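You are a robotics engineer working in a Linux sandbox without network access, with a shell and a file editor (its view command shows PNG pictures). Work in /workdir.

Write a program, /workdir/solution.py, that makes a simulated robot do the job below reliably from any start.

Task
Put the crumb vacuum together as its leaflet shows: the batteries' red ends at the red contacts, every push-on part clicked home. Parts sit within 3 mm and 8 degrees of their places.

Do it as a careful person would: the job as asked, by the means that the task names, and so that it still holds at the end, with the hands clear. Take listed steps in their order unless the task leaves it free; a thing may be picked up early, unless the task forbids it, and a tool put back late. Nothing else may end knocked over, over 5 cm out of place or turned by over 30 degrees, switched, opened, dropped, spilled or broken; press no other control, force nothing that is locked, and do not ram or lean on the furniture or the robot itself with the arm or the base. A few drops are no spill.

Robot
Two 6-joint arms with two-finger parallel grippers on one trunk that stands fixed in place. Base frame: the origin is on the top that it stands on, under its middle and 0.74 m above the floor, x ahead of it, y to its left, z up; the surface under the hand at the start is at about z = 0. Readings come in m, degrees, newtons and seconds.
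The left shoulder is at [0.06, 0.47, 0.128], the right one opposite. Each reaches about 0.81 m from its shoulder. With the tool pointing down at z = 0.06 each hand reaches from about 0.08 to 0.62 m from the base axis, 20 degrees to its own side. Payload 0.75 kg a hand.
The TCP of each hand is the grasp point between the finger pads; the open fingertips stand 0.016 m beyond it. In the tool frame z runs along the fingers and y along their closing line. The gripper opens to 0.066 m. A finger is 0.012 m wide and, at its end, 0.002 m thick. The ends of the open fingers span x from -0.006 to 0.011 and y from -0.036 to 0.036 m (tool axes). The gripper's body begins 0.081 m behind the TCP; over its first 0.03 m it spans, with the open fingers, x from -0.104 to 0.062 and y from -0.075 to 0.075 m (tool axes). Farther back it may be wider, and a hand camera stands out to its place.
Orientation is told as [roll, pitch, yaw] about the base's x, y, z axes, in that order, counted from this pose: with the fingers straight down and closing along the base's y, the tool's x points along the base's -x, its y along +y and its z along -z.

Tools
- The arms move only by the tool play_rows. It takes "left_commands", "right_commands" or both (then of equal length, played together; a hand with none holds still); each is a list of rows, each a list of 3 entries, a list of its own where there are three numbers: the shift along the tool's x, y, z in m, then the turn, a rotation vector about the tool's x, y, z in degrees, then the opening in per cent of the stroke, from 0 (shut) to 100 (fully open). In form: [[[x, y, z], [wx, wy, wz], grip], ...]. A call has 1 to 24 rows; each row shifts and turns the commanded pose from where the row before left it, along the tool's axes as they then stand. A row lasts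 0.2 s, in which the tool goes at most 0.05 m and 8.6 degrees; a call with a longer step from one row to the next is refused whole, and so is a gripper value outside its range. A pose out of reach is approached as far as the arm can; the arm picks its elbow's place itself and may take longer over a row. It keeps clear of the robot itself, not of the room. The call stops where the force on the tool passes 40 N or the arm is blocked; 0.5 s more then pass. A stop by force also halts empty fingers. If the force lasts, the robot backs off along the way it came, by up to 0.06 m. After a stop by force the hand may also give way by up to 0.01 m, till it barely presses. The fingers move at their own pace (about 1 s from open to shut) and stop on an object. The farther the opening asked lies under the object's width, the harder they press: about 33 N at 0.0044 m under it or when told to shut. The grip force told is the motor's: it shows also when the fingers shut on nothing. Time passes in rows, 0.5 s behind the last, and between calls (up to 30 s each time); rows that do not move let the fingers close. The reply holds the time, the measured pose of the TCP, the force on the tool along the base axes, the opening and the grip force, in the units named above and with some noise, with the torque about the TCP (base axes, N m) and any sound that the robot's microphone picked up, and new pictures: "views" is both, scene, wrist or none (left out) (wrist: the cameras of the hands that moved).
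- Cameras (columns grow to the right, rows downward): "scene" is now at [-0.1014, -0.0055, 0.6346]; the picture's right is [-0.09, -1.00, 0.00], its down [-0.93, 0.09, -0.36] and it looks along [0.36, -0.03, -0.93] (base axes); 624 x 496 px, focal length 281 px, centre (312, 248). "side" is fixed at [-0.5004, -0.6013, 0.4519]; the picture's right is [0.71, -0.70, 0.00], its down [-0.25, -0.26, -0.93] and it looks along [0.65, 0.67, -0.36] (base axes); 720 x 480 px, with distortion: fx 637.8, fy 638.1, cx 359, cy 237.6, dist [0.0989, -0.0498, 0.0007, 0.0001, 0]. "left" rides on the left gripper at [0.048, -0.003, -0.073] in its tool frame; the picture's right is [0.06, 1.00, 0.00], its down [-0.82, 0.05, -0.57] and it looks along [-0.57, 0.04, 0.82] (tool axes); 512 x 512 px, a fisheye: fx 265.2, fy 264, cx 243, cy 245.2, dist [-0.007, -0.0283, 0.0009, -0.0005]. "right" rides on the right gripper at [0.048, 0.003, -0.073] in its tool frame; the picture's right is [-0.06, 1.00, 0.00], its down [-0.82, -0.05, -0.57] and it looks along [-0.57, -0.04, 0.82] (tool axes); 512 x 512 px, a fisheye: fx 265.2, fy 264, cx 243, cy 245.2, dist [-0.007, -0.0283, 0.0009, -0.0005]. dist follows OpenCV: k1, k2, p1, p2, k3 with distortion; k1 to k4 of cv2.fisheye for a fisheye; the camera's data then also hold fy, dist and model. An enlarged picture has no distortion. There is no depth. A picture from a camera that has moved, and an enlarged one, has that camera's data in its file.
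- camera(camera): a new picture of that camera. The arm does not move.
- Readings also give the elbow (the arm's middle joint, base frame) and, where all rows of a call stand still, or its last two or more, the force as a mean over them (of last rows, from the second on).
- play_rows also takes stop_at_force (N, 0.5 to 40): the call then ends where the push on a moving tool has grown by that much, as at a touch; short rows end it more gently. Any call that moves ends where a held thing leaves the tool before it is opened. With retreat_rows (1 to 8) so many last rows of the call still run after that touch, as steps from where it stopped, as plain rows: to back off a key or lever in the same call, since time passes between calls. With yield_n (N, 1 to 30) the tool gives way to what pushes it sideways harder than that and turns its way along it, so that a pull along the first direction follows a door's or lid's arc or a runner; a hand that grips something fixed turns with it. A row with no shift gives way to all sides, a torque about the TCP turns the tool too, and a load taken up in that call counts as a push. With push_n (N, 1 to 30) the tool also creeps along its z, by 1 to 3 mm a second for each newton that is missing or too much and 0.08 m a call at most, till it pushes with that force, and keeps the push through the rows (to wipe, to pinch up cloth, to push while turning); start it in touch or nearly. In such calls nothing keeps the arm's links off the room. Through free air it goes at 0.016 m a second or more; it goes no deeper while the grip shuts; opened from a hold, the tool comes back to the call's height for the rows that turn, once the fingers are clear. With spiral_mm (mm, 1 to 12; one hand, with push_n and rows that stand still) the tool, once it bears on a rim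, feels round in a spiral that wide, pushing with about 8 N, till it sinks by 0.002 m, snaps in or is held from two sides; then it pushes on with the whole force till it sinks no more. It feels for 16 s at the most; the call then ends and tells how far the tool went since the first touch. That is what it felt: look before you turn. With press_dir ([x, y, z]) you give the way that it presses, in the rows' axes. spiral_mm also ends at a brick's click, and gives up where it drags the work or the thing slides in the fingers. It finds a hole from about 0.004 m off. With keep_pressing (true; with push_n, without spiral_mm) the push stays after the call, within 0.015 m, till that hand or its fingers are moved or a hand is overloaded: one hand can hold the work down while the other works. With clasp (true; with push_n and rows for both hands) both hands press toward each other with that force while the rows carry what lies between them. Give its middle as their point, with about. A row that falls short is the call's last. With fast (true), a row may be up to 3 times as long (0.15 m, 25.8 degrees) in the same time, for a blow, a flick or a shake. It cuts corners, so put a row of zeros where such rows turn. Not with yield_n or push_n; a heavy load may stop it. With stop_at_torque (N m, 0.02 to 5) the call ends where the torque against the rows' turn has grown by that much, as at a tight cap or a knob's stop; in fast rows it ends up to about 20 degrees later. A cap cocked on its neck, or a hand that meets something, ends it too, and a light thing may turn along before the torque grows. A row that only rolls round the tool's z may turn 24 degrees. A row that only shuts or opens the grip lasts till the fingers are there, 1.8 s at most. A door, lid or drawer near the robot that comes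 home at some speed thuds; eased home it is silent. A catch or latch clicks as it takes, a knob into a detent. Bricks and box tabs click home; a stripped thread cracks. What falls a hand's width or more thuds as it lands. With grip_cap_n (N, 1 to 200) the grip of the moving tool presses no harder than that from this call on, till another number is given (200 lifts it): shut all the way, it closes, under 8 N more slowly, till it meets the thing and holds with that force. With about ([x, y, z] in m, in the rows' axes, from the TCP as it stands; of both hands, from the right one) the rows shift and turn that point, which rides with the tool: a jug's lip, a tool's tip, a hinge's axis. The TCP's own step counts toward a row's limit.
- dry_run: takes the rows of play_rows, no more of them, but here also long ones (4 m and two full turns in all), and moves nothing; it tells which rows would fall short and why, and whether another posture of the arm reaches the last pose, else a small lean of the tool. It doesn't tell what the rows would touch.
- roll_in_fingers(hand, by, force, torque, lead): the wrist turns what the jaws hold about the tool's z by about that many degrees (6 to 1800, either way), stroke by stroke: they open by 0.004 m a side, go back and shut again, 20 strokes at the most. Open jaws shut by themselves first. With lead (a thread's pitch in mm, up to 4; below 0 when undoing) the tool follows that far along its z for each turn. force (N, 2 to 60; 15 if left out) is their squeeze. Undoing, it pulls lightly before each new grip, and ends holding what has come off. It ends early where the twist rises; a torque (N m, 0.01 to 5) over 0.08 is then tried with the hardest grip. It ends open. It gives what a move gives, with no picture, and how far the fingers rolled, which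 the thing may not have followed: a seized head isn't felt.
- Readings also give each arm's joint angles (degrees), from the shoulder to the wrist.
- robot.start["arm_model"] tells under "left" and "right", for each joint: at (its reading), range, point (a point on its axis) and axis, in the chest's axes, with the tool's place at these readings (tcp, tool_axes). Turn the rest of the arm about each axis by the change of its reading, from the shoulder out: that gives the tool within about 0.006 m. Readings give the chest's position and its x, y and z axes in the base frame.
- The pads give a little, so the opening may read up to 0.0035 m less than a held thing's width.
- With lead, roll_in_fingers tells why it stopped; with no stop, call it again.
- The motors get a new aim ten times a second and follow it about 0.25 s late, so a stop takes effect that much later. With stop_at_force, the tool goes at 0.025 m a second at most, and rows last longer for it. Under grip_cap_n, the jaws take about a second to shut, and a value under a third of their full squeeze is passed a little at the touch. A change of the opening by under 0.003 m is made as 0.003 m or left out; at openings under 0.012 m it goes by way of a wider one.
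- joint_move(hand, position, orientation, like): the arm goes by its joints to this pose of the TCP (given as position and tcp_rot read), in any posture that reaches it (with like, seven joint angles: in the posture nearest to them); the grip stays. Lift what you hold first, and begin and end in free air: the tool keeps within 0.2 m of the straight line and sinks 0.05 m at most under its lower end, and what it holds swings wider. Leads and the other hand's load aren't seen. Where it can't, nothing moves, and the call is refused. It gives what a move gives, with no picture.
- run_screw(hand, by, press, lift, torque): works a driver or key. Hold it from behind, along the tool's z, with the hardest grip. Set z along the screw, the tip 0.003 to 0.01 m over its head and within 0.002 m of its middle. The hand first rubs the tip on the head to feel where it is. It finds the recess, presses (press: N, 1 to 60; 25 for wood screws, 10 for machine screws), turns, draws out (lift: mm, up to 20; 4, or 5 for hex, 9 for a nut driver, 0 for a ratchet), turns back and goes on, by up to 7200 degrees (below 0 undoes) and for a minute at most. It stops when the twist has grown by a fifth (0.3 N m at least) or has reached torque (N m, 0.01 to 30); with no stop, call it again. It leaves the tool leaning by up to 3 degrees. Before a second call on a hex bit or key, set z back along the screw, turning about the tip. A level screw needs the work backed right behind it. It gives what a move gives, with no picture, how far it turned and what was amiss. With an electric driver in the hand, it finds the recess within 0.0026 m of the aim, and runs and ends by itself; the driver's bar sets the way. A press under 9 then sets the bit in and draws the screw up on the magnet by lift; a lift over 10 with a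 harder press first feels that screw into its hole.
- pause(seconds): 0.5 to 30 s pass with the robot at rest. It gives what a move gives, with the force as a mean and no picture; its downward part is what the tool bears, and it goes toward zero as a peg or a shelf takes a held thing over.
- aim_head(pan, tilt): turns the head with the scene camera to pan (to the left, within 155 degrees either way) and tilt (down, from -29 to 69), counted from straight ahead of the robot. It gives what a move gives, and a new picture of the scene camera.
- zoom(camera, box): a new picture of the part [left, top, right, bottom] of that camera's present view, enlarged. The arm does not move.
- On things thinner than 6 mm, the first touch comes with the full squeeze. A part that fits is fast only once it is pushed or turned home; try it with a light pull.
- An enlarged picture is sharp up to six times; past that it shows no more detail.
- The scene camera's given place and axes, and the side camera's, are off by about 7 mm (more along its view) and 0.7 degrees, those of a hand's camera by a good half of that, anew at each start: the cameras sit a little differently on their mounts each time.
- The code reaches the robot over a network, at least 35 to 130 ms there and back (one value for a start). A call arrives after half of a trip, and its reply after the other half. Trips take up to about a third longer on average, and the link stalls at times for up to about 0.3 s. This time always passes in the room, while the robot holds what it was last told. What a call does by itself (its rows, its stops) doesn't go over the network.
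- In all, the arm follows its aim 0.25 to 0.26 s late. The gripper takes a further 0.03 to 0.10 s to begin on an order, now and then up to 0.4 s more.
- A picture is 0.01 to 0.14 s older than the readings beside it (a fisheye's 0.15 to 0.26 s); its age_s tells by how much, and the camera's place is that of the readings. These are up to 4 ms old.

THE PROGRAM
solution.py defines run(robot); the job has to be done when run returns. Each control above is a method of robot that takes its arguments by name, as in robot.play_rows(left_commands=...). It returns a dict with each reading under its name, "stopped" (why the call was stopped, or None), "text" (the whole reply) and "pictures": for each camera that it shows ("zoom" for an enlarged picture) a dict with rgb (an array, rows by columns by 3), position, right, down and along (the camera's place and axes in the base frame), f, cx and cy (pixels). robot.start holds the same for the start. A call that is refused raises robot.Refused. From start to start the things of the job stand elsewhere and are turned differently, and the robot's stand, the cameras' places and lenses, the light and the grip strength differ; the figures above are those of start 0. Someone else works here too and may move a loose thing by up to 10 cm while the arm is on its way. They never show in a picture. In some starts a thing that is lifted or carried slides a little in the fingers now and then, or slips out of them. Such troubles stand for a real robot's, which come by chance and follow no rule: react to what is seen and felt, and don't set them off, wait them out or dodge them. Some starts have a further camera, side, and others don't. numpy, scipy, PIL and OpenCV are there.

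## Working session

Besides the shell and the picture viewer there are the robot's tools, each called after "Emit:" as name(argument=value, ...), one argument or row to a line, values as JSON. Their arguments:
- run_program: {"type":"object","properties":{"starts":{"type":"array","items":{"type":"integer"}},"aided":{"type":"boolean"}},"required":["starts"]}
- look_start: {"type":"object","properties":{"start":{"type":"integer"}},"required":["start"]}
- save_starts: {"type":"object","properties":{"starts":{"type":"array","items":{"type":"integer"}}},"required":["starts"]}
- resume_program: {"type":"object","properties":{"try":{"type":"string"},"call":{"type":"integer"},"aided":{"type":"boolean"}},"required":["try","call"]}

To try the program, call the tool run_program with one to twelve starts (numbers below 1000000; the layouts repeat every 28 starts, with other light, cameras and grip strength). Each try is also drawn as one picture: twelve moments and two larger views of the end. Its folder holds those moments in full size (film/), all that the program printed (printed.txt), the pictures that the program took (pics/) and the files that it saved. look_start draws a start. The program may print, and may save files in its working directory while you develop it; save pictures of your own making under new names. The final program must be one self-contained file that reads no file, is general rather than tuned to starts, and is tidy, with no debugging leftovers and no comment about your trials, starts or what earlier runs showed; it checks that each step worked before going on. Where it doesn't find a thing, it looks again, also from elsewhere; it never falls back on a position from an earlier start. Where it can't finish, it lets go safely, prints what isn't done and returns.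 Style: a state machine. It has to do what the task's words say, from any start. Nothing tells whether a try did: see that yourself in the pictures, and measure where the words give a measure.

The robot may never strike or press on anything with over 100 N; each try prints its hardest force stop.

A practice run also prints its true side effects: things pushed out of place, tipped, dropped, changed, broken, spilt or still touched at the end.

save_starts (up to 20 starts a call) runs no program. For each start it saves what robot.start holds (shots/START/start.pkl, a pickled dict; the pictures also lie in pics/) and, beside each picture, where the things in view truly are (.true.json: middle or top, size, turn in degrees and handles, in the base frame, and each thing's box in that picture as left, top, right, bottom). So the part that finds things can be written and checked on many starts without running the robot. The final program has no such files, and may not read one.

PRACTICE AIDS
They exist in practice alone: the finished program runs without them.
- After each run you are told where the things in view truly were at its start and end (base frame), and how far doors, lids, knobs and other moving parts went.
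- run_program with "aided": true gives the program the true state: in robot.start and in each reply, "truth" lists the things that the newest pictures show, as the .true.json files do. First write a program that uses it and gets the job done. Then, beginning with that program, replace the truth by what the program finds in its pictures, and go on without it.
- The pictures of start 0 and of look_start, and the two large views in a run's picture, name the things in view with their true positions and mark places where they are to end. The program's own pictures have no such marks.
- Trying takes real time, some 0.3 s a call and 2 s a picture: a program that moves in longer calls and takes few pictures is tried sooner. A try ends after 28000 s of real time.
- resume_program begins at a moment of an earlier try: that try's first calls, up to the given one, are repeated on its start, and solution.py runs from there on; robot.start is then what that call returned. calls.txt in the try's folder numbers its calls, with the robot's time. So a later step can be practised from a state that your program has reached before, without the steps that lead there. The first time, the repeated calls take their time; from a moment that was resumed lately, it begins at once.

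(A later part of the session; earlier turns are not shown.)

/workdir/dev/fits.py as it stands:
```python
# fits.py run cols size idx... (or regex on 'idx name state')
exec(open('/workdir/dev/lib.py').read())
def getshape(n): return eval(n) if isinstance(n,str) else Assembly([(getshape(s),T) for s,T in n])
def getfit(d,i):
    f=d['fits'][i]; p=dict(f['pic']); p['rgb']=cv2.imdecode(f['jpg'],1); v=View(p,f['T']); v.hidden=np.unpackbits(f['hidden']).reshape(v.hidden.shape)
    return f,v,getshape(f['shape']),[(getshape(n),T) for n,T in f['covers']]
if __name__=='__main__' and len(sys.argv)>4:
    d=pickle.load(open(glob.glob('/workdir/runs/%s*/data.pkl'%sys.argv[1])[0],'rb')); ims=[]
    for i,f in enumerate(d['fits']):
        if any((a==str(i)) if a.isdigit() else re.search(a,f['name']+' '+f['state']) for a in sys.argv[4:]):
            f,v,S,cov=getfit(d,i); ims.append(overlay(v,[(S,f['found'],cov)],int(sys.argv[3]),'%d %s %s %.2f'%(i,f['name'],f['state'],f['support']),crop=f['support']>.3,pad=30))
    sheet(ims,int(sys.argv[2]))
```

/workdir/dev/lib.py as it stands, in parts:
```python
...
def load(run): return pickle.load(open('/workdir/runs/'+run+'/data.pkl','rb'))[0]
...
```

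Emit:
run_program(
  starts=[0,3,13,11],
  aided=true,
)

```text
start 0: the program ran to its end; ended at 629 s after 324 calls; force stops 0; side effects: cv valve is still touched; picture: runs/032_start0/film.png
truly, at the start (base frame, m): dust pot middle [0.231, 0.002, 0.021], turned 79.0 degrees; mesh filter middle [0.197, 0.175, 0.01], turned 61.0 degrees; fan wheel middle [0.082, 0.256, 0.013], turned 76.0 degrees; small motor middle [0.017, -0.262, 0.012], turned 48.0 degrees; red-tipped battery middle [0.102, -0.158, 0.011], turned -87.0 degrees; red-tipped battery middle [0.105, -0.208, 0.011], turned -87.0 degrees; inlet valve middle [0.045, 0.151, 0.009], turned 132.0 degrees; fan housing middle [0.215, 0.32, 0.02], turned -87.0 degrees; battery deck middle [0.237, -0.179, 0.019], turned -87.0 degrees; top shell middle [0.244, -0.303, 0.029], turned -87.0 degrees; push button middle [0.075, -0.334, 0.014], turned -117.0 degrees; crumb vacuum leaflet middle [0.464, 0.071, 0.133], turned -95.0 degrees; green parts tray middle [0.181, -0.244, 0.011], turned -87.0 degrees; green parts tray middle [0.158, 0.255, 0.007], turned -87.0 degrees; yellow cloth middle [0.319, -0.551, 0.019], its own corners [[0.415, -0.625, 0.001], [0.371, -0.531, 0.001], [0.205, -0.461, 0.001], [0.344, -0.548, 0.047]], 27% lying open
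truly, at the end (base frame, m): dust pot middle [0.231, 0.002, 0.021], turned 79.0 degrees; mesh filter middle [0.194, 0.174, 0.01], turned 61.0 degrees; fan wheel middle [0.078, 0.255, 0.013], turned 76.0 degrees; small motor middle [0.017, -0.262, 0.012], turned 48.0 degrees; red-tipped battery middle [0.102, -0.158, 0.011], turned -87.0 degrees; red-tipped battery middle [0.105, -0.208, 0.011], turned -87.0 degrees; inlet valve middle [0.266, 0.412, 0.237], turned -143.0 degrees; fan housing middle [0.212, 0.319, 0.02], turned -87.0 degrees; battery deck middle [0.237, -0.179, 0.019], turned -87.0 degrees; top shell middle [0.244, -0.303, 0.029], turned -87.0 degrees; push button middle [0.075, -0.334, 0.014], turned -117.0 degrees; yellow cloth middle [0.319, -0.551, 0.019], its own corners [[0.415, -0.625, 0.001], [0.371, -0.531, 0.001], [0.205, -0.461, 0.001], [0.344, -0.548, 0.047]], 27% lying open; green duster middle [0.298, 0.554, 0.013], its own corners [[0.252, 0.494, 0.006], [0.265, 0.502, 0.013], [0.239, 0.519, 0.007], [0.295, 0.487, 0.013]], 29% lying open; green parts tray middle [0.155, 0.254, 0.007], turned -87.0 degrees; green parts tray middle [0.181, -0.244, 0.011], turned -87.0 degrees; crumb vacuum leaflet middle [0.464, 0.071, 0.133], turned -95.0 degrees
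Setback in "pick": stopped in row 2 (left hand): the held thing left the tool; the commanded pose is now the measured one
Setback in "pick": stopped in row 2 (left hand): the held thing left the tool; the commanded pose is now the measured one
Setback in "pick": stopped in row 2 (left hand): the held thing left the tool; the commanded pose is now the measured one
Setback in "locate": the inlet valve is not where it was expected
Setback in "pick": stopped in row 2 (left hand): the held thing left the tool; the commanded pose is now the measured one
Setback in "pick": stopped in row 2 (left hand): the held thing left the tool; the commanded pose is now the measured one
Setback in "pick": stopped in row 2 (left hand): the held thing left the tool; the commanded pose is now the measured one
Setback in "pick": stopped in row 2 (left hand): the held thing left the tool; the commanded pose is now the measured one
Setback in "pick": stopped in row 2 (left hand): the held thing left the tool; the commanded pose is now the measured one
Not done: inlet valve, mesh filter, fan housing, fan wheel, battery deck, motor, first battery, second battery, top shell, push button

start 3: the program ran to its end; ended at 1184 s after 831 calls; force stops 0; side effects: none; picture: runs/032_start3/film.png
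truly, at the start (base frame, m): dust pot middle [0.22, 0.002, 0.021], turned 171.0 degrees; mesh filter middle [0.214, 0.184, 0.01], turned -92.0 degrees; fan wheel middle [0.099, 0.337, 0.013], turned 124.0 degrees; small motor middle [0.057, -0.23, 0.016], turned -43.0 degrees; red-tipped battery middle [0.103, -0.147, 0.011], turned -90.0 degrees; red-tipped battery middle [0.104, -0.197, 0.011], turned -90.0 degrees; inlet valve middle [0.105, 0.175, 0.009], turned -165.0 degrees; fan housing middle [0.218, 0.308, 0.02], turned -92.0 degrees; battery deck middle [0.237, -0.174, 0.019], turned -90.0 degrees; top shell middle [0.238, -0.298, 0.029], turned -90.0 degrees; push button middle [0.011, -0.269, 0.01], turned -154.0 degrees; crumb vacuum leaflet middle [0.481, 0.006, 0.133], turned -81.0 degrees; green parts tray middle [0.178, -0.236, 0.011], turned -90.0 degrees; green parts tray middle [0.156, 0.248, 0.007], turned -92.0 degrees
truly, at the end (base frame, m): dust pot middle [0.222, 0.001, 0.021], turned 171.0 degrees; mesh filter middle [0.222, 0.001, 0.035], turned -71.0 degrees; fan wheel middle [0.221, 0.001, 0.055], turned 132.0 degrees; small motor middle [0.223, 0.001, 0.08], turned -64.0 degrees; red-tipped battery middle [0.23, 0.028, 0.082], turned 75.0 degrees; red-tipped battery middle [0.213, -0.026, 0.082], turned -107.0 degrees; inlet valve middle [0.222, 0.001, 0.017], turned -159.0 degrees; fan housing middle [0.222, 0.001, 0.05], turned -122.0 degrees; battery deck middle [0.222, 0.001, 0.076], turned -107.0 degrees; top shell middle [0.222, 0.001, 0.094], turned -63.0 degrees; push button middle [0.222, 0.001, 0.117], turned 173.0 degrees; yellow cloth middle [0.319, -0.551, 0.019], its own corners [[0.415, -0.625, 0.001], [0.371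, -0.531, 0.001], [0.205, -0.461, 0.001], [0.344, -0.548, 0.047]], 27% lying open; green duster middle [0.298, 0.554, 0.013], its own corners [[0.252, 0.494, 0.006], [0.265, 0.502, 0.013], [0.239, 0.519, 0.007], [0.295, 0.487, 0.013]], 29% lying open; green parts tray middle [0.178, -0.238, 0.011], turned -89.0 degrees; green parts tray middle [0.156, 0.248, 0.007], turned -92.0 degrees
Setback in "calibrate": the dust pot is not where it was expected
Setback in "calibrate": the dust pot is not where it was expected
Setback in "calibrate": the dust pot is not where it was expected
Setback in "calibrate": the dust pot is not where it was expected
Setback in "pick": the motor is not where it was expected
Setback in "locate": the motor is not where it was expected
Setback in "locate": the motor is not where it was expected
Setback in "locate": the motor is not where it was expected
The crumb vacuum is put together.

start 13: the program ran to its end; ended at 600 s after 295 calls; force stops 0; side effects: cv valve is still touched; picture: runs/032_start13/film.png
truly, at the start (base frame, m): dust pot middle [0.189, 0.017, 0.021], turned 85.0 degrees; mesh filter middle [0.179, 0.177, 0.01], turned -88.0 degrees; fan wheel middle [0.069, 0.295, 0.013], turned 43.0 degrees; small motor middle [0.154, -0.363, 0.022], turned 110.0 degrees; red-tipped battery middle [0.104, -0.146, 0.011], turned -84.0 degrees; red-tipped battery middle [0.109, -0.196, 0.011], turned -84.0 degrees; inlet valve middle [0.093, 0.179, 0.009], turned 8.0 degrees; fan housing middle [0.174, 0.301, 0.02], turned -88.0 degrees; battery deck middle [0.243, -0.15, 0.019], turned 27.0 degrees; top shell middle [0.252, -0.283, 0.029], turned -84.0 degrees; push button middle [0.113, -0.296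, 0.014], turned 100.0 degrees; crumb vacuum leaflet middle [0.457, 0.029, 0.133], turned -87.0 degrees; green parts tray middle [0.186, -0.228, 0.011], turned -84.0 degrees; green parts tray middle [0.117, 0.237, 0.007], turned -88.0 degrees; yellow cloth middle [0.319, -0.551, 0.019], its own corners [[0.415, -0.625, 0.001], [0.371, -0.531, 0.001], [0.205, -0.461, 0.001], [0.344, -0.548, 0.047]], 27% lying open; blue parts tray middle [0.338, -0.14, -0.22], turned -90.0 degrees
truly, at the end (base frame, m): dust pot middle [0.189, 0.017, 0.021], turned 85.0 degrees; mesh filter middle [0.179, 0.177, 0.01], turned -88.0 degrees; fan wheel middle [0.069, 0.295, 0.013], turned 43.0 degrees; small motor middle [0.154, -0.363, 0.022], turned 110.0 degrees; red-tipped battery middle [0.104, -0.146, 0.011], turned -84.0 degrees; red-tipped battery middle [0.109, -0.196, 0.011], turned -84.0 degrees; inlet valve middle [0.266, 0.421, 0.236], turned 108.0 degrees; fan housing middle [0.175, 0.301, 0.02], turned -88.0 degrees; battery deck middle [0.243, -0.15, 0.019], turned 27.0 degrees; top shell middle [0.252, -0.283, 0.029], turned -84.0 degrees; push button middle [0.113, -0.296, 0.014], turned 100.0 degrees; yellow cloth middle [0.319, -0.551, 0.019], its own corners [[0.415, -0.625, 0.001], [0.371, -0.531, 0.001], [0.205, -0.461, 0.001], [0.344, -0.548, 0.047]], 27% lying open; green duster middle [0.298, 0.554, 0.013], its own corners [[0.252, 0.494, 0.006], [0.265, 0.502, 0.013], [0.239, 0.519, 0.007], [0.295, 0.487, 0.013]], 29% lying open; green parts tray middle [0.186, -0.228, 0.011], turned -84.0 degrees; green parts tray middle [0.117, 0.237, 0.007], turned -88.0 degrees
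Setback in "pick": stopped in row 2 (left hand): the held thing left the tool; the commanded pose is now the measured one
Setback in "pick": stopped in row 2 (left hand): the held thing left the tool; the commanded pose is now the measured one
Setback in "pick": stopped in row 2 (left hand): the held thing left the tool; the commanded pose is now the measured one
Setback in "pick": stopped in row 2 (left hand): the held thing left the tool; the commanded pose is now the measured one
Setback in "locate": the inlet valve is not where it was expected
Setback in "pick": stopped in row 2 (left hand): the held thing left the tool; the commanded pose is now the measured one
Setback in "pick": stopped in row 2 (left hand): the held thing left the tool; the commanded pose is now the measured one
Setback in "pick": stopped in row 2 (left hand): the held thing left the tool; the commanded pose is now the measured one
Setback in "pick": stopped in row 2 (left hand): the held thing left the tool; the commanded pose is now the measured one
Not done: inlet valve, mesh filter, fan housing, fan wheel, battery deck, motor, first battery, second battery, top shell, push button

start 11: the program ran to its end; ended at 582 s after 292 calls; force stops 0; side effects: cv valve is still touched; picture: runs/032_start11/film.png
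truly, at the start (base frame, m): dust pot middle [0.258, 0.022, 0.021], turned -22.0 degrees; mesh filter middle [0.212, 0.195, 0.01], turned -88.0 degrees; fan wheel middle [0.078, 0.313, 0.013], turned -88.0 degrees; small motor middle [0.216, -0.446, 0.012], turned -164.0 degrees; red-tipped battery middle [0.094, -0.136, 0.011], turned -90.0 degrees; red-tipped battery middle [0.094, -0.186, 0.011], turned -90.0 degrees; inlet valve middle [0.04, 0.203, 0.009], turned -54.0 degrees; fan housing middle [0.208, 0.319, 0.02], turned -88.0 degrees; battery deck middle [0.228, -0.163, 0.019], turned -90.0 degrees; top shell middle [0.228, -0.287, 0.029], turned -90.0 degrees; push button middle [0.15, -0.31, 0.014], turned -88.0 degrees; crumb vacuum leaflet middle [0.484, 0.046, 0.133], turned -79.0 degrees; green parts tray middle [0.168, -0.225, 0.011], turned -90.0 degrees; green parts tray middle [0.15, 0.255, 0.007], turned -88.0 degrees
truly, at the end (base frame, m): dust pot middle [0.258, 0.022, 0.021], turned -22.0 degrees; mesh filter middle [0.211, 0.195, 0.01], turned -88.0 degrees; fan wheel middle [0.078, 0.313, 0.013], turned -88.0 degrees; small motor middle [0.216, -0.446, 0.012], turned -164.0 degrees; red-tipped battery middle [0.094, -0.136, 0.011], turned -90.0 degrees; red-tipped battery middle [0.094, -0.186, 0.011], turned -90.0 degrees; inlet valve middle [0.266, 0.426, 0.235], turned 18.0 degrees; fan housing middle [0.208, 0.319, 0.02], turned -88.0 degrees; battery deck middle [0.228, -0.163, 0.019], turned -90.0 degrees; top shell middle [0.228, -0.287, 0.029], turned -90.0 degrees; push button middle [0.15, -0.31, 0.014], turned -88.0 degrees; yellow cloth middle [0.318, -0.552, 0.019], its own corners [[0.415, -0.626, 0.001], [0.371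, -0.531, 0.001], [0.204, -0.462, 0.001], [0.344, -0.548, 0.047]], 27% lying open; green duster middle [0.298, 0.554, 0.013], its own corners [[0.252, 0.494, 0.006], [0.265, 0.502, 0.013], [0.239, 0.519, 0.007], [0.295, 0.487, 0.013]], 29% lying open; green parts tray middle [0.15, 0.255, 0.007], turned -88.0 degrees; green parts tray middle [0.168, -0.225, 0.011], turned -90.0 degrees
Setback in "pick": stopped in row 2 (left hand): the held thing left the tool; the commanded pose is now the measured one
Setback in "locate": the inlet valve is not where it was expected
Setback in "pick": stopped in row 2 (left hand): the held thing left the tool; the commanded pose is now the measured one
Setback in "pick": stopped in row 2 (left hand): the held thing left the tool; the commanded pose is now the measured one
Setback in "pick": stopped in row 2 (left hand): the held thing left the tool; the commanded pose is now the measured one
Setback in "pick": stopped in row 2 (left hand): the held thing left the tool; the commanded pose is now the measured one
Setback in "pick": stopped in row 2 (left hand): the held thing left the tool; the commanded pose is now the measured one
Setback in "pick": stopped in row 2 (left hand): the held thing left the tool; the commanded pose is now the measured one
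Setback in "pick": stopped in row 2 (left hand): the held thing left the tool; the commanded pose is now the measured one
Not done: inlet valve, mesh filter, fan housing, fan wheel, battery deck, motor, first battery, second battery, top shell, push button
```

```bash
cd /workdir; cut -c1-250 runs/032_start0/log.txt | sed -n '30,110p'
```

```text
  find dust pot 1 63 0.245 [-0.04  0.46  0.  ]
  find dust pot 2 62 0.372 [ 0.34 -0.54 -0.  ]
  head dust pot [239.55   2.9   20.95]
  head inlet valve [ 56.97 154.54   9.01]
  head mesh filter [209.57 176.33   8.2 ]
  head fan housing [230.06 322.36  20.35]
  head fan wheel [ 94.76 259.24  12.49]
  head battery deck [ 242.4  -177.47   18.19]
  head motor [  20.62 -256.5    11.99]
  head first battery [ 108.17 -154.93   10.99]
  head second battery [ 109.53 -203.99   10.98]
  head top shell [ 245.92 -300.53   28.59]
  head push button [  77.84 -328.74   13.99]
== [2] plan inlet valve t=17 call=15 cpu=35
== [3] calibrate inlet valve t=17 call=15 cpu=35
  fit#0 dust pot sup 0.61 n 817 at [220.8  -2.6  27.5] d [-18.8  -5.8   6.5] tilt 4.4 true [231.   2.  21.] 0
  fit#1 dust pot sup 0.73 n 1253 at [239.4   7.4  21.4] d [1.2 0.9 0.4] tilt 0.8 true [231.   2.  21.] 0
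  fit#2 dust pot sup 0.77 n 1254 at [237.7   7.7  21.2] d [-1.  -0.6  0.1] tilt 0.4 true [231.   2.  21.] 0
  fit#3 dust pot sup 0.74 n 1147 at [237.8   8.5  21.1] d [0.1 0.1 0. ] tilt 0.8 true [231.   2.  21.] 0
== [4] inspect inlet valve t=70 call=31 cpu=40
  fit#4 dust pot sup 0.59 n 848 at [237.4   8.7  20.8] d [-0.1  0.3 -0.2] tilt 0.2 true [231.   2.  21.] 0
== [5] plan inlet valve t=75 call=35 cpu=41
== [6] locate inlet valve t=75 call=35 cpu=41
  fit#5 inlet valve sup 0.69 n 242 at [ 49.3 152.2  10.6] d [-5.4 -7.9  1.6] tilt 1.4 true [ 45. 151.   9.] 0
== [7] pick inlet valve t=82 call=39 cpu=42
  fit#6 inlet valve sup 0.81 n 444 at [ 49.4 152.2  10.8] d [0.2 0.1 0.2] tilt 0.8 true [ 45. 151.   9.] 0
    glide 16.2(-0.4,0.1|-2) 12.0(-0.7,1.3|-1) 8.4(0.2,0.4|-1) 5.6(0.3,0.3|-1) 4.1(0.0,0.1|-1) 2.6(-0.0,0.3|-1) 2.0(0.1,0.1|-1) 0.7(-0.1,-0.6|-1) -1.3(-0.1,-0.8|-2)
  at grip [-0.04  0.71 -1.35] [-0.2  0.1  2.8]
  TEXT 95.9 stopped in row 2 (left hand): the held thing left the tool; the commanded pose is now the measured one
!! SETBACK pick stopped in row 2 (left hand): the held thing left the tool; the commanded pose is now the measured one @ play:747 < grip:827 < pick:1478
== [8] recover inlet valve t=97 call=54 cpu=42
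== [9] survey inlet valve t=101 call=57 cpu=42
tray left 0.68 [0.17 0.25 0.  ] 1.982
tray right 0.624 [ 0.18 -0.24 -0.  ] 1.911
  find top shell 0 4 0.435 [ 0.4  -0.08  0.  ]
  find top shell 2 21 0.85 [ 0.25 -0.3   0.  ]
  find fan housing 0 29 0.347 [ 0.39 -0.08 -0.  ]
  find fan housing 1 30 0.77 [0.23 0.32 0.  ]
  find fan housing 2 5 0.0 [ 0.06 -0.35  0.  ]
  find battery deck 0 50 0.555 [0.25 0.   0.  ]
  find battery deck 1 46 0.173 [-0.03  0.37 -0.  ]
  find battery deck 2 22 0.786 [ 0.24 -0.18  0.  ]
  find mesh filter 0 4 0.0 [0.15 0.1  0.  ]
  find mesh filter 1 14 0.935 [0.21 0.18 0.  ]
  find fan wheel 0 3 0.0 [ 0.11 -0.15  0.  ]
  find fan wheel 1 8 0.852 [0.09 0.26 0.  ]
  find fan wheel 2 4 0.0 [ 0.11 -0.2   0.  ]
  find first battery 0 3 0.828 [ 0.11 -0.15  0.01]
  find first battery 2 2 0.808 [ 0.11 -0.2   0.01]
  find second battery 0 3 0.0 [ 0.11 -0.15  0.01]
  find second battery 2 2 0.808 [ 0.11 -0.2   0.01]
  find motor 0 33 0.48 [-0.07  0.02  0.01]
  find motor 1 41 0.453 [-0.07  0.13  0.01]
  find motor 2 36 0.602 [ 0.02 -0.25  0.01]
  find inlet valve 1 3 0.75 [0.06 0.16 0.  ]
  find push button 0 15 0.44 [ 0.39 -0.03 -0.  ]
  find push button 1 21 0.347 [0.4  0.17 0.  ]
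  find push button 2 5 0.654 [ 0.08 -0.33  0.  ]
  find dust pot 0 55 0.801 [ 0.24  0.   -0.  ]
  find dust pot 1 63 0.253 [-0.04  0.46 -0.  ]
  find dust pot 2 62 0.359 [ 0.34 -0.54 -0.  ]
  head dust pot [239.54   2.9   20.94]
  head inlet valve [ 57.08 158.55   9.01]
  head mesh filter [209.45 175.79   8.18]
  head fan housing [229.3  321.89  20.32]
  head fan wheel [ 94.29 258.17  12.51]
  head battery deck [ 242.39 -177.46   18.2 ]
  head motor [  20.72 -256.35   12.  ]
  head first battery [ 108.2  -154.97   10.99]
  head second battery [ 109.56 -204.05   10.98]
  head top shell [ 245.9  -300.54   28.59]
  head push button [  77.82 -328.75   13.99]
== [10] plan inlet valve t=110 call=64 cpu=64
== [11] inspect inlet valve t=110 call=64 cpu=64
  fit#7 dust pot sup 0.59 n 847 at [237.8   8.3  21. ] d [6.  7.6 0.1] tilt 0.4 true [231.   2.  21.] 0
== [12] inspect inlet valve t=138 call=68 cpu=65
  fit#8 dust pot sup 0.58 n 857 at [236.1  11.   21.2] d [-1.8  2.7  0.2] tilt 0.5 true [231.   2.  21.] 0
== [13] plan inlet valve t=141 call=72 cpu=65
== [14] locate inlet valve t=141 call=72 cpu=65
  fit#9 inlet valve sup 0.70 n 241 at [ 49.1 156.1  11.1] d [ -4.4 -10.4   2.1] tilt 1.3 true [ 45. 155.   9.] 0
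== [15] pick inlet valve t=148 call=76 cpu=66
```

```bash
cd /workdir && grep -v -E '^ +(find|head)|^tray' runs/032_start3/log.txt | cut -c1-200 | sed -n '1,50p'
```

```text
== [0] prepare inlet valve t=0 call=0 cpu=1
== [1] survey inlet valve t=16 call=12 cpu=2
== [2] plan inlet valve t=16 call=15 cpu=37
== [3] look_around inlet valve t=16 call=15 cpu=37
== [4] plan inlet valve t=64 call=26 cpu=40
== [5] calibrate inlet valve t=64 call=26 cpu=40
  fit#0 dust pot sup 0.11 n 839 at [ 257.4 -430.4   34.1] d [-1.2 17.1 11.1] tilt 0.1 true [220.   2.  21.] 0
!! SETBACK calibrate the dust pot is not where it was expected @ measure:1266 < measure_stack:1293 < calibrate:1407
== [6] recover inlet valve t=68 call=30 cpu=41
== [7] survey inlet valve t=72 call=33 cpu=41
== [8] plan inlet valve t=76 call=39 cpu=63
== [9] look_around inlet valve t=76 call=39 cpu=63
== [10] plan inlet valve t=115 call=50 cpu=66
== [11] calibrate inlet valve t=115 call=50 cpu=66
  fit#1 dust pot sup 0.12 n 855 at [ 256.8 -428.    42.2] d [-3.2 23.4 15.5] tilt 1.4 true [220.   2.  21.] 0
!! SETBACK calibrate the dust pot is not where it was expected @ measure:1266 < measure_stack:1293 < calibrate:1407
== [12] recover inlet valve t=118 call=54 cpu=66
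== [13] survey inlet valve t=122 call=57 cpu=66
== [14] plan inlet valve t=126 call=63 cpu=87
== [15] look_around inlet valve t=126 call=63 cpu=87
== [16] plan inlet valve t=164 call=74 cpu=90
== [17] calibrate inlet valve t=164 call=74 cpu=90
  fit#2 dust pot sup 0.11 n 846 at [ 256.4 -428.9   38.1] d [-0.5 18.9 15. ] tilt 1.4 true [220.   2.  21.] 0
!! SETBACK calibrate the dust pot is not where it was expected @ measure:1266 < measure_stack:1293 < calibrate:1407
== [18] recover inlet valve t=168 call=78 cpu=91
== [19] survey inlet valve t=172 call=81 cpu=91
== [20] plan inlet valve t=176 call=87 cpu=114
== [21] look_around inlet valve t=176 call=87 cpu=114
== [22] plan inlet valve t=217 call=98 cpu=118
== [23] calibrate inlet valve t=217 call=98 cpu=118
  fit#3 dust pot sup 0.12 n 882 at [ 243.  -427.6   36.4] d [-12.4  21.9  14.3] tilt 1.1 true [220.   2.  21.] 0
!! SETBACK calibrate the dust pot is not where it was expected @ measure:1266 < measure_stack:1293 < calibrate:1407
== [24] recover inlet valve t=221 call=102 cpu=119
== [25] survey inlet valve t=225 call=105 cpu=119
== [26] plan inlet valve t=229 call=111 cpu=149
== [27] calibrate inlet valve t=229 call=111 cpu=149
  fit#4 dust pot sup 0.56 n 866 at [224.3   1.   21.6] d [0.3 7.7 0.2] tilt 1.5 true [220.   2.  21.] 0
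  fit#5 dust pot sup 0.70 n 1302 at [221.6  -3.9  22. ] d [ 1.1 -1.   0.6] tilt 1.3 true [220.   2.  21.] 0
  fit#6 dust pot sup 0.74 n 1301 at [219.2  -1.   21.6] d [-0.8  0.8 -0.1] tilt 0.5 true [220.   2.  21.] 0
  fit#7 dust pot sup 0.72 n 1192 at [218.6  -1.6  21.4] d [-0.3 -0.7 -0.1] tilt 0.6 true [220.   2.  21.] 0
== [28] inspect inlet valve t=281 call=127 cpu=153
  fit#8 dust pot sup 0.57 n 848 at [219.    0.   21.2] d [ 0.2  1.2 -0.1] tilt 0.2 true [220.   2.  21.] 0
== [29] plan inlet valve t=286 call=131 cpu=154
== [30] locate inlet valve t=286 call=131 cpu=154
  fit#9 inlet valve sup 0.75 n 251 at [105.4 171.3   9.4] d [ 5.  -3.9  0.4] tilt 1.3 true [105. 175.   9.] 0
== [31] pick inlet valve t=291 call=135 cpu=155
  fit#10 inlet valve sup 0.81 n 456 at [104.5 171.9   9.5] d [-1.   0.7  0.1] tilt 1.0 true [105. 175.   9.] 0
    glide 16.5(0.5,1.1|-1) 13.0(0.3,1.1|-0) 8.8(0.2,0.9|-0) 6.2(0.1,-0.4|-0) 4.0(0.3,-0.1|-1) 3.3(0.0,-0.4|-0) 1.9(0.1,-0.3|-0) 0.6(0.0,-0.5|-0)
  at grip [-0.11  0.48  0.56] [ 0.7 -0.6  2.7]
  width 25.9
```

```bash
cd /workdir && sed -n '2,48p' runs/032_start3/log.txt | cut -c1-120 | grep -E 'pot|deck|motor|head|tray'; python3 - <<'E'
import pickle
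for r in ('032_start0','032_start11','032_start3'):
    d=pickle.load(open('/workdir/runs/%s/data.pkl'%r,'rb'))
    print(r,[(round(l[1]),round(l[6]*1000,1)) for l in d['log'] if l[7] in('pick','recover') and l[6]<0.037][:14])
E
grep -n -B1 -A3 'left the tool' runs/032_start0/calls.txt | head -30 | cut -c1-300
```

```text
tray left 0.619 [ 0.15  0.24 -0.  ] -1.999
tray right 0.546 [ 0.18 -0.25 -0.  ] 0.423
  find battery deck 0 56 0.343 [ 0.24 -0.18  0.  ]
  find battery deck 1 47 0.412 [0.22 0.3  0.  ]
  find battery deck 2 35 0.648 [ 0.24 -0.19  0.  ]
  find motor 0 41 0.433 [ 0.2  -0.15  0.02]
  find motor 1 38 0.434 [-0.03  0.39  0.01]
  find motor 2 37 0.564 [ 0.05 -0.23  0.02]
  find dust pot 0 58 0.294 [0.38 0.14 0.  ]
  find dust pot 1 59 0.41 [0.22 0.3  0.  ]
  find dust pot 2 63 0.259 [ 0.22 -0.53 -0.  ]
  head dust pot None
  head inlet valve [105.44 168.41   9.03]
  head mesh filter [214.97 177.01   8.35]
  head fan housing [224.48  -6.6   16.03]
  head fan wheel [ 98.32 331.13  12.45]
  head battery deck [ 241.9  -186.21   18.7 ]
  head motor [  51.01 -226.24   25.99]
  head first battery [ 104.23 -159.51   11.  ]
  head second battery [ 104.81 -210.92   11.  ]
  head top shell [ 244.41 -314.23   29.11]
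  head push button [  10.09 -284.62   10.01]
  find dust pot 0 90 0.372 [0.23 0.31 0.  ]
  find dust pot 0 99 0.528 [ 0.26 -0.45  0.  ]
032_start0 [(96, 23.8), (97, 23.9), (98, 29.6), (99, 29.8), (101, 29.9), (161, 23.7), (162, 23.7), (163, 29.6), (164, 29.6), (166, 29.6), (229, 24.1), (230, 24.1), (231, 30.2), (232, 30.2)]
032_start11 [(98, 24.5), (99, 24.5), (100, 30.5), (101, 30.5), (103, 30.5), (205, 21.4), (206, 25.9), (208, 31.6), (209, 31.6), (210, 31.6), (268, 24.0), (269, 23.9), (270, 29.9), (271, 29.9)]
032_start3 [(303, 25.9), (306, 25.9), (345, 16.1), (346, 16.1), (347, 16.1), (347, 16.1), (348, 16.1), (349, 16.1), (350, 16.1), (351, 16.1), (351, 16.1), (353, 4.9), (355, 4.9), (398, 15.4)]
```

```bash
cd /workdir && grep -v -E '^ +(find|head)|^tray' runs/032_start3/log.txt | cut -c1-230 | sed -n '51,215p' | grep -v glide
```

```text
  fit#11 inlet valve sup 0.75 n 360 at [106.5 173.   31.6] d [ 0.8  0.1 -0.2] tilt 1.0 true [107. 176.  31.] 0
== [32] carry inlet valve t=306 call=150 cpu=157
  fit#12 inlet valve sup 0.78 n 361 at [219.2   2.5  46. ] d [ 0.5 -0.4  1.1] tilt 0.3 true [221.   5.  45.] 1
  fit#13 dust pot sup 0.61 n 716 at [218.8  -0.4  21.2] d [-0.2 -0.4  0. ] tilt 0.2 true [220.   2.  21.] 0
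== [33] insert inlet valve t=312 call=155 cpu=159
    push F0:5.5(0.2,-0.2|5N) F0:2.6(0.3,-0.4|2N) F0:2.3(0.3,-1.0|5N) F3:2.1(0.3,-1.1|9N) F6:0.7(0.2,-0.7|8N)!
  left 0.702 True
== [34] check inlet valve t=330 call=173 cpu=159
  fit#14 dust pot sup 0.74 n 1219 at [219.8  -1.6  21.2] d [ 1.  -1.1  0. ] tilt 0.3 true [222.   1.  21.] 0
  fit#15 inlet valve sup 0.89 n 409 at [219.9  -1.5  17.1] d [ 0.7 -0.5 -0.1] tilt 1.0 true [222.   1.  17.] 0
  sits [ 0.24  0.02 -0.11] 0.273
== [35] accept inlet valve t=334 call=178 cpu=160
== [36] plan mesh filter t=334 call=178 cpu=160
== [37] locate mesh filter t=334 call=178 cpu=160
  fit#16 mesh filter sup 0.86 n 399 at [215.1 180.7   8.3] d [ 0.1  0.9 -0. ] tilt 1.0 true [214. 184.  10.] 0
== [38] pick mesh filter t=340 call=182 cpu=160
  fit#17 mesh filter sup 0.82 n 434 at [212.8 181.3   7.9] d [-2.4  0.7 -0.4] tilt 0.4 true [214. 184.  10.] 0
  at grip [ 0.06  0.18 -0.34] [-0.3  1.3  3.5]
  width 4.9
  fit#18 mesh filter sup 0.83 n 340 at [214.1 181.7  28.7] d [ 0.8 -0.5  0.1] tilt 0.4 true [214. 185.  31.] 0
== [39] carry mesh filter t=355 call=197 cpu=162
  fit#19 mesh filter sup 0.80 n 333 at [225.9 -19.7  67.3] d [ 0.8 -1.  -0.3] tilt 0.6 true [228. -17.  70.] 1
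  fit#20 dust pot sup 0.72 n 663 at [220.   -1.9  21.2] d [ 0.4 -0.3  0.1] tilt 0.1 true [222.   1.  21.] 0
== [40] insert mesh filter t=361 call=202 cpu=163
    push F0:13.5(-0.2,-0.6|4N) F0:12.2(-0.1,-0.4|4N) F0:11.9(0.1,-0.8|5N) F3:7.9(-0.2,0.1|2N) F0:5.5(-0.3,0.3|4N) F0:3.5(-0.3,0.3|4N) F0:1.3(-0.1,-0.0|2N) F0:-0.3(-0.3,0.5|4N) F0:-0.4(-0.3,0.3|7N) F3:-0.4(-0.3,0.3|12N) F6:-0.4(-0.
  left -0.442 False
== [41] check mesh filter t=383 call=226 cpu=164
  fit#21 dust pot sup 0.80 n 818 at [221.5  -2.7  21.2] d [ 1.5 -0.8 -0.1] tilt 0.4 true [222.   0.  21.] 0
  fit#22 mesh filter sup 0.85 n 672 at [221.2  -2.   33.4] d [ 1.3 -1.   0.2] tilt 0.7 true [222.   1.  35.] 0
  sits [-0.13  0.61  0.19] 0.404
== [42] accept mesh filter t=386 call=231 cpu=165
== [43] plan fan housing t=386 call=231 cpu=165
== [44] locate fan housing t=386 call=231 cpu=165
  fit#23 fan housing sup 0.54 n 593 at [218.8 306.2  20.2] d [-0.3  0.5 -0.1] tilt 0.3 true [218. 308.  20.] 0
== [45] pick fan housing t=394 call=235 cpu=166
  fit#24 fan housing sup 0.60 n 618 at [219.3 305.3  19.6] d [ 0.4 -1.1 -0.7] tilt 0.3 true [218. 308.  20.] 0
  at grip [-0.1   0.25  0.37] [ 0.8 -1.3  2.9]
  width 3.5
  fit#25 fan housing sup 0.72 n 558 at [219.  306.6  39.9] d [-0.7  1.2 -0.3] tilt 0.2 true [219. 309.  41.] 0
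== [46] carry fan housing t=410 call=252 cpu=169
  fit#26 fan housing sup 0.70 n 557 at [226.6 -20.6  79. ] d [ 0.7 -0.5 -0. ] tilt 0.7 true [228. -17.  79.] 0
  fit#27 dust pot sup 0.63 n 276 at [220.6  -3.1  21.1] d [-0.7 -0.4 -0. ] tilt 0.1 true [222.   0.  21.] 0
== [47] insert fan housing t=417 call=257 cpu=171
    push F0:8.0(-0.1,-0.2|3N) F3:5.9(-0.3,0.1|3N) F3:3.5(-0.2,1.0|3N) F3:1.4(0.0,0.5|4N) F3:1.1(0.1,0.2|5N) F6:0.9(-0.1,0.1|10N) F9:0.8(-0.4,0.2|14N) F14:0.7(-0.4,0.0|18N) F19:0.7(-0.6,-0.0|20N) F24:0.6(-0.7,-0.2|23N) F29:-0.4(-0.
  left -0.359 True
== [48] check fan housing t=441 call=281 cpu=171
  fit#28 fan housing sup 0.52 n 589 at [221.3  -2.8  50.1] d [ 4.7  0.3 -0. ] tilt 0.3 true [222.   0.  50.] 0
  sits [ 0.74  0.29 -0.05] 0.07
== [49] accept fan housing t=444 call=285 cpu=172
  fit#29 dust pot sup 0.70 n 1027 at [221.6  -2.9  33. ] d [ 0.3 -0.1 -0.1] tilt 0.4 true [222.   0.  21.] 0
== [50] plan fan wheel t=444 call=286 cpu=173
== [51] locate fan wheel t=444 call=286 cpu=173
  fit#30 fan wheel sup 0.78 n 422 at [100.1 335.3  12.3] d [ 1.9 -0.1 -0.2] tilt 1.4 true [ 99. 337.  13.] 0
== [52] pick fan wheel t=452 call=290 cpu=174
  fit#31 fan wheel sup 0.68 n 719 at [100.  335.2  12.3] d [-0.3  0.1  0. ] tilt 1.5 true [ 99. 337.  13.] 0
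  at grip [-0.08 -0.17  0.07] [-1.6 -0.3  4.4]
  width 12.3
  fit#32 fan wheel sup 0.61 n 479 at [102.  334.2  32.3] d [ 0.9  0.  -0.2] tilt 0.9 true [101. 337.  33.] 0
== [53] carry fan wheel t=468 call=305 cpu=176
  fit#33 fan wheel sup 0.58 n 477 at [221.1  -2.   83.5] d [ 0.9 -0.9 -0.4] tilt 0.5 true [222.   1.  84.] 0
  fit#34 dust pot sup 0.83 n 600 at [221.6  -2.8  33. ] d [ 0.1 -0.1  0.1] tilt 0.5 true [222.   0.  21.] 0
== [54] insert fan wheel t=475 call=310 cpu=178
    push F0:10.5(0.1,-0.2|3N) F0:8.8(0.2,0.4|2N) F0:7.6(0.3,-0.5|2N) F0:7.0(0.1,-0.1|6N) F3:6.7(-0.1,-0.1|8N) F6:0.7(-1.5,0.3|1N) F3:-0.5(-1.5,0.1|10N) F3:-0.5(-1.5,0.1|11N) F6:-0.4(-1.6,-0.0|12N) F9:-0.4(-1.6,-0.0|11N) F14:-0.4(-
  left -0.416 False
== [55] check fan wheel t=497 call=333 cpu=178
  fit#35 dust pot sup 0.77 n 818 at [221.2  -2.7  33. ] d [-0.2  0.  -0. ] tilt 0.4 true [222.   0.  21.] 0
  fit#36 fan wheel sup 0.74 n 655 at [220.8  -3.   53.9] d [ 0.9 -0.9 -0.6] tilt 0.9 true [222.   0.  55.] 0
  sits [-0.08 -0.44 -0.6 ] 0.375
== [56] accept fan wheel t=500 call=338 cpu=180
== [57] plan battery deck t=500 call=338 cpu=180
== [58] survey battery deck t=500 call=338 cpu=180
== [59] plan battery deck t=507 call=344 cpu=208
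== [60] calibrate battery deck t=507 call=344 cpu=208
  fit#37 dust pot sup 0.63 n 596 at [221.4   0.2  35.6] d [-4.8  9.4  2.2] tilt 0.6 true [222.   0.  21.] 0
  fit#38 dust pot sup 0.81 n 826 at [225.2  -2.5  33.3] d [-0.2  0.2 -0.1] tilt 0.3 true [222.   0.  21.] 0
  fit#39 dust pot sup 0.75 n 830 at [225.2  -2.3  33.6] d [-0.4 -0.3  0.3] tilt 0.3 true [222.   0.  21.] 0
  fit#40 dust pot sup 0.65 n 470 at [224.9  -2.3  32.5] d [-0.7  0.  -1. ] tilt 0.6 true [222.   0.  21.] 0
== [61] inspect battery deck t=558 call=360 cpu=213
  fit#41 dust pot sup 0.63 n 605 at [226.5  -1.5  33.7] d [ 0.7 -0.4  0.7] tilt 0.2 true [222.   0.  21.] 0
== [62] plan battery deck t=563 call=364 cpu=214
== [63] locate battery deck t=563 call=364 cpu=214
  fit#42 battery deck sup 0.65 n 619 at [ 240.4 -175.8   18.1] d [-1.9  2.6 -0.6] tilt 0.1 true [ 237. -174.   19.] 0
== [64] pick battery deck t=568 call=368 cpu=216
  fit#43 battery deck sup 0.65 n 662 at [ 240.3 -175.7   18.2] d [-0.1  0.2  0.2] tilt 0.3 true [ 237. -174.   19.] 0
  at grip [-0.04  0.32 -0.15] [1.5 0.7 3.1]
  width 30.1
  fit#44 battery deck sup 0.70 n 639 at [ 240.2 -176.2   38.6] d [0.4 0.1 0.1] tilt 0.2 true [ 237. -174.   39.] 0
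== [65] carry battery deck t=586 call=385 cpu=218
  fit#45 battery deck sup 0.79 n 638 at [232.   14.3 101.5] d [-0.   0.3 -0.2] tilt 0.4 true [228.  16. 101.] 0
  fit#46 dust pot sup 0.86 n 245 at [225.9  -1.2  33.6] d [-0.6  0.4 -0.1] tilt 0.1 true [222.   0.  21.] 0
== [66] insert battery deck t=592 call=390 cpu=220
    push F0:5.1(-0.4,0.4|3N) F0:2.5(-0.2,-0.2|4N) F0:1.3(-0.3,0.0|6N) F0:1.2(-0.2,0.1|9N) F3:1.2(-0.2,0.1|10N) F6:1.2(0.0,0.1|10N) F9:1.1(0.0,0.2|15N) F14:1.0(0.0,0.2|15N) F19:-0.0(-0.2,-0.4|18N)!
  left -0.026 True
== [67] check battery deck t=614 call=411 cpu=221
  fit#47 battery deck sup 0.69 n 621 at [226.3  -1.1  75.5] d [ 0.5  0.6 -0.6] tilt 0.1 true [222.   0.  76.] 0
  sits [ 0.4   0.14 -0.56] 0.065
== [68] accept battery deck t=616 call=415 cpu=222
  fit#48 dust pot sup 0.75 n 822 at [226.1  -1.3  45.5] d [-0.2 -0.3  0.5] tilt 0.1 true [222.   0.  21.] 0
  red 0.427 -0.282
  red 0.516 -0.266
== [69] plan motor t=616 call=417 cpu=223
== [70] locate motor t=616 call=417 cpu=223
  fit#49 motor sup 0.39 n 209 at [  57.2 -222.6   23.2] d [ 8.  -6.9 -2.8] tilt 1.5 true [  57. -230.   16.] 90
  fit#50 motor sup 0.42 n 240 at [  56.5 -231.3   36. ] d [  7.3 -15.7   8. ] tilt 7.6 true [  57. -230.   16.] 90
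== [71] pick motor t=625 call=421 cpu=226
  fit#51 motor sup 0.31 n 359 at [  56.6 -232.1   37.7] d [ 0.1 -0.8  1.7] tilt 6.7 true [  57. -230.   16.] 90
  fit#52 motor sup 0.29 n 353 at [  57.1 -231.5   38.1] d [ 0.6 -0.2  0.1] tilt 1.7 true [  57. -230.   16.] 90
!! SETBACK pick the motor is not where it was expected @ measure:1266 < measure_part:1272 < pick:1474
== [72] recover motor t=630 call=424 cpu=228
== [73] survey motor t=635 call=427 cpu=228
== [74] plan motor t=640 call=433 cpu=253
== [75] inspect motor t=640 call=433 cpu=253
  fit#53 dust pot sup 0.68 n 505 at [226.2  -1.4  44.9] d [-2.5 11.6 -0.7] tilt 0.0 true [222.   0.  21.] 0
== [76] inspect motor t=672 call=437 cpu=255
  fit#54 dust pot sup 0.68 n 531 at [226.   -1.3  45.5] d [-0.3  0.1  0.6] tilt 0.0 true [222.   0.  21.] 0
== [77] plan motor t=676 call=441 cpu=257
== [78] locate motor t=676 call=441 cpu=257
  fit#55 motor sup 0.40 n 205 at [  57.7 -222.1   21.6] d [ 4.  -2.5 -4.4] tilt 1.3 true [  57. -230.   16.] 90
  fit#56 motor sup 0.32 n 224 at [  62.  -228.6   36.7] d [ 8.3 -8.9  8.7] tilt 6.1 true [  57. -230.   16.] 90
!! SETBACK locate the motor is not where it was expected @ measure:1266 < measure_part:1272 < locate:1455
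== [79] recover motor t=684 call=445 cpu=259
== [80] survey motor t=688 call=448 cpu=259
== [81] plan motor t=694 call=454 cpu=284
== [82] inspect motor t=694 call=454 cpu=284
  fit#57 dust pot sup 0.68 n 531 at [226.1  -1.8  45.6] d [ 0.3 -0.4  0. ] tilt 0.2 true [222.   0.  21.] 0
== [83] plan motor t=726 call=458 cpu=285
== [84] locate motor t=726 call=458 cpu=285
  fit#58 motor sup 0.39 n 205 at [  57.8 -222.6   21.5] d [ 3.6 -2.6 -4.5] tilt 1.2 true [  57. -230.   16.] 90
  fit#59 motor sup 0.32 n 162 at [  64.4 -224.9   37.7] d [10.1 -4.9  9.7] tilt 17.3 true [  57. -230.   16.] 90
!! SETBACK locate the motor is not where it was expected @ measure:1266 < measure_part:1272 < locate:1455
== [85] recover motor t=733 call=462 cpu=287
== [86] survey motor t=738 call=465 cpu=287
== [87] plan motor t=744 call=471 cpu=312
== [88] inspect motor t=744 call=471 cpu=312
  fit#60 dust pot sup 0.67 n 526 at [226.2  -1.6  44.8] d [ 0.   0.3 -0.8] tilt 0.1 true [222.   0.  21.] 0
== [89] plan motor t=775 call=475 cpu=314
== [90] locate motor t=775 call=475 cpu=314
  fit#61 motor sup 0.40 n 205 at [  57.7 -222.6   22.8] d [ 2.8 -2.8 -3.2] tilt 1.9 true [  57. -230.   16.] 90
  fit#62 motor sup 0.31 n 146 at [  60.  -226.    37.3] d [ 5.2 -6.3  9.3] tilt 8.9 true [  57. -230.   16.] 90
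!! SETBACK locate the motor is not where it was expected @ measure:1266 < measure_part:1272 < locate:1455
== [91] recover motor t=782 call=479 cpu=316
== [92] survey motor t=787 call=482 cpu=316
== [93] plan motor t=793 call=488 cpu=342
== [94] inspect motor t=793 call=488 cpu=342
  fit#63 dust pot sup 0.67 n 528 at [226.3  -1.6  45. ] d [ 0.  -0.  -0.5] tilt 0.2 true [222.   0.  21.] 0
== [95] plan motor t=825 call=492 cpu=343
== [96] locate motor t=825 call=492 cpu=343
  fit#64 motor sup 0.61 n 239 at [  58.2 -231.8   21.4] d [-2.2  7.2  5.3] tilt 89.1 true [  57. -230.   16.] 90
== [97] pick motor t=832 call=496 cpu=344
  fit#65 motor sup 0.51 n 347 at [  59.7 -230.3   21.4] d [1.4 1.6 0.1] tilt 90.9 true [  57. -230.   16.] 90
  at grip [-0.    0.57  0.  ] [0.4 2.6 3. ]
  width 22.7
  fit#66 motor sup 0.58 n 233 at [  59.3 -231.8   40.1] d [ 0.  -0.2 -3.3] tilt 90.2 true [  57. -232.   38.] 90
== [98] carry motor t=850 call=514 cpu=346
  fit#67 motor sup 0.67 n 249 at [224.5  -4.3 118.2] d [-0.8 -0.3 -0.3] tilt 0.6 true [224.  -2. 117.] 1
```

```bash
cd /workdir && grep -rn "cap" old/*.py | head; grep -h -i -E "cap|width" runs/01[0-9]*/printed.txt runs/01[0-9]*/log.txt 2>/dev/null | cut -c1-160 | head -30; sed -n 50,56p runs/032_start0/calls.txt | cut -c1-250; python3 dev/fits.py 032_start3 3 480 49 64 65 66 67 68
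```

```text
0 {'grip_cap_n': 2} w 27.5 f 2.2 None 71.9
0 {'grip_cap_n': 4} w 26.7 f 2.3 None 75.0
0 {'grip_cap_n': 8} w 25.2 f 5.5 None 76.0
0 {'grip_cap_n': 16} w 21.5 f 13.5 None 77.0
0 {'grip_cap_n': 200} w 19.4 f 26.4 None 78.0
  width 19.1 [-0.45  1.89 -1.94]
  width 24.4 [-0.12  1.56 -0.65]
  width 24.1 [ 0.36 -1.86  0.49]
  width 26.1 [-0.16  1.74 -0.8 ]
  width 26.1 [ 0.54 -0.71 -0.25]
  width 4.9 [-0.35 -0.93  0.88]
  width 3.8 [-0.85  0.71 -1.16]
  width 12.2 [-0.27  1.27  0.25]
50 92.6 s play_rows
51 93.4 s play_rows
52 94.2 s play_rows
53 95.9 s play_rows
54 96.8 s joint_move
55 98.0 s play_rows
56 98.8 s play_rows
```

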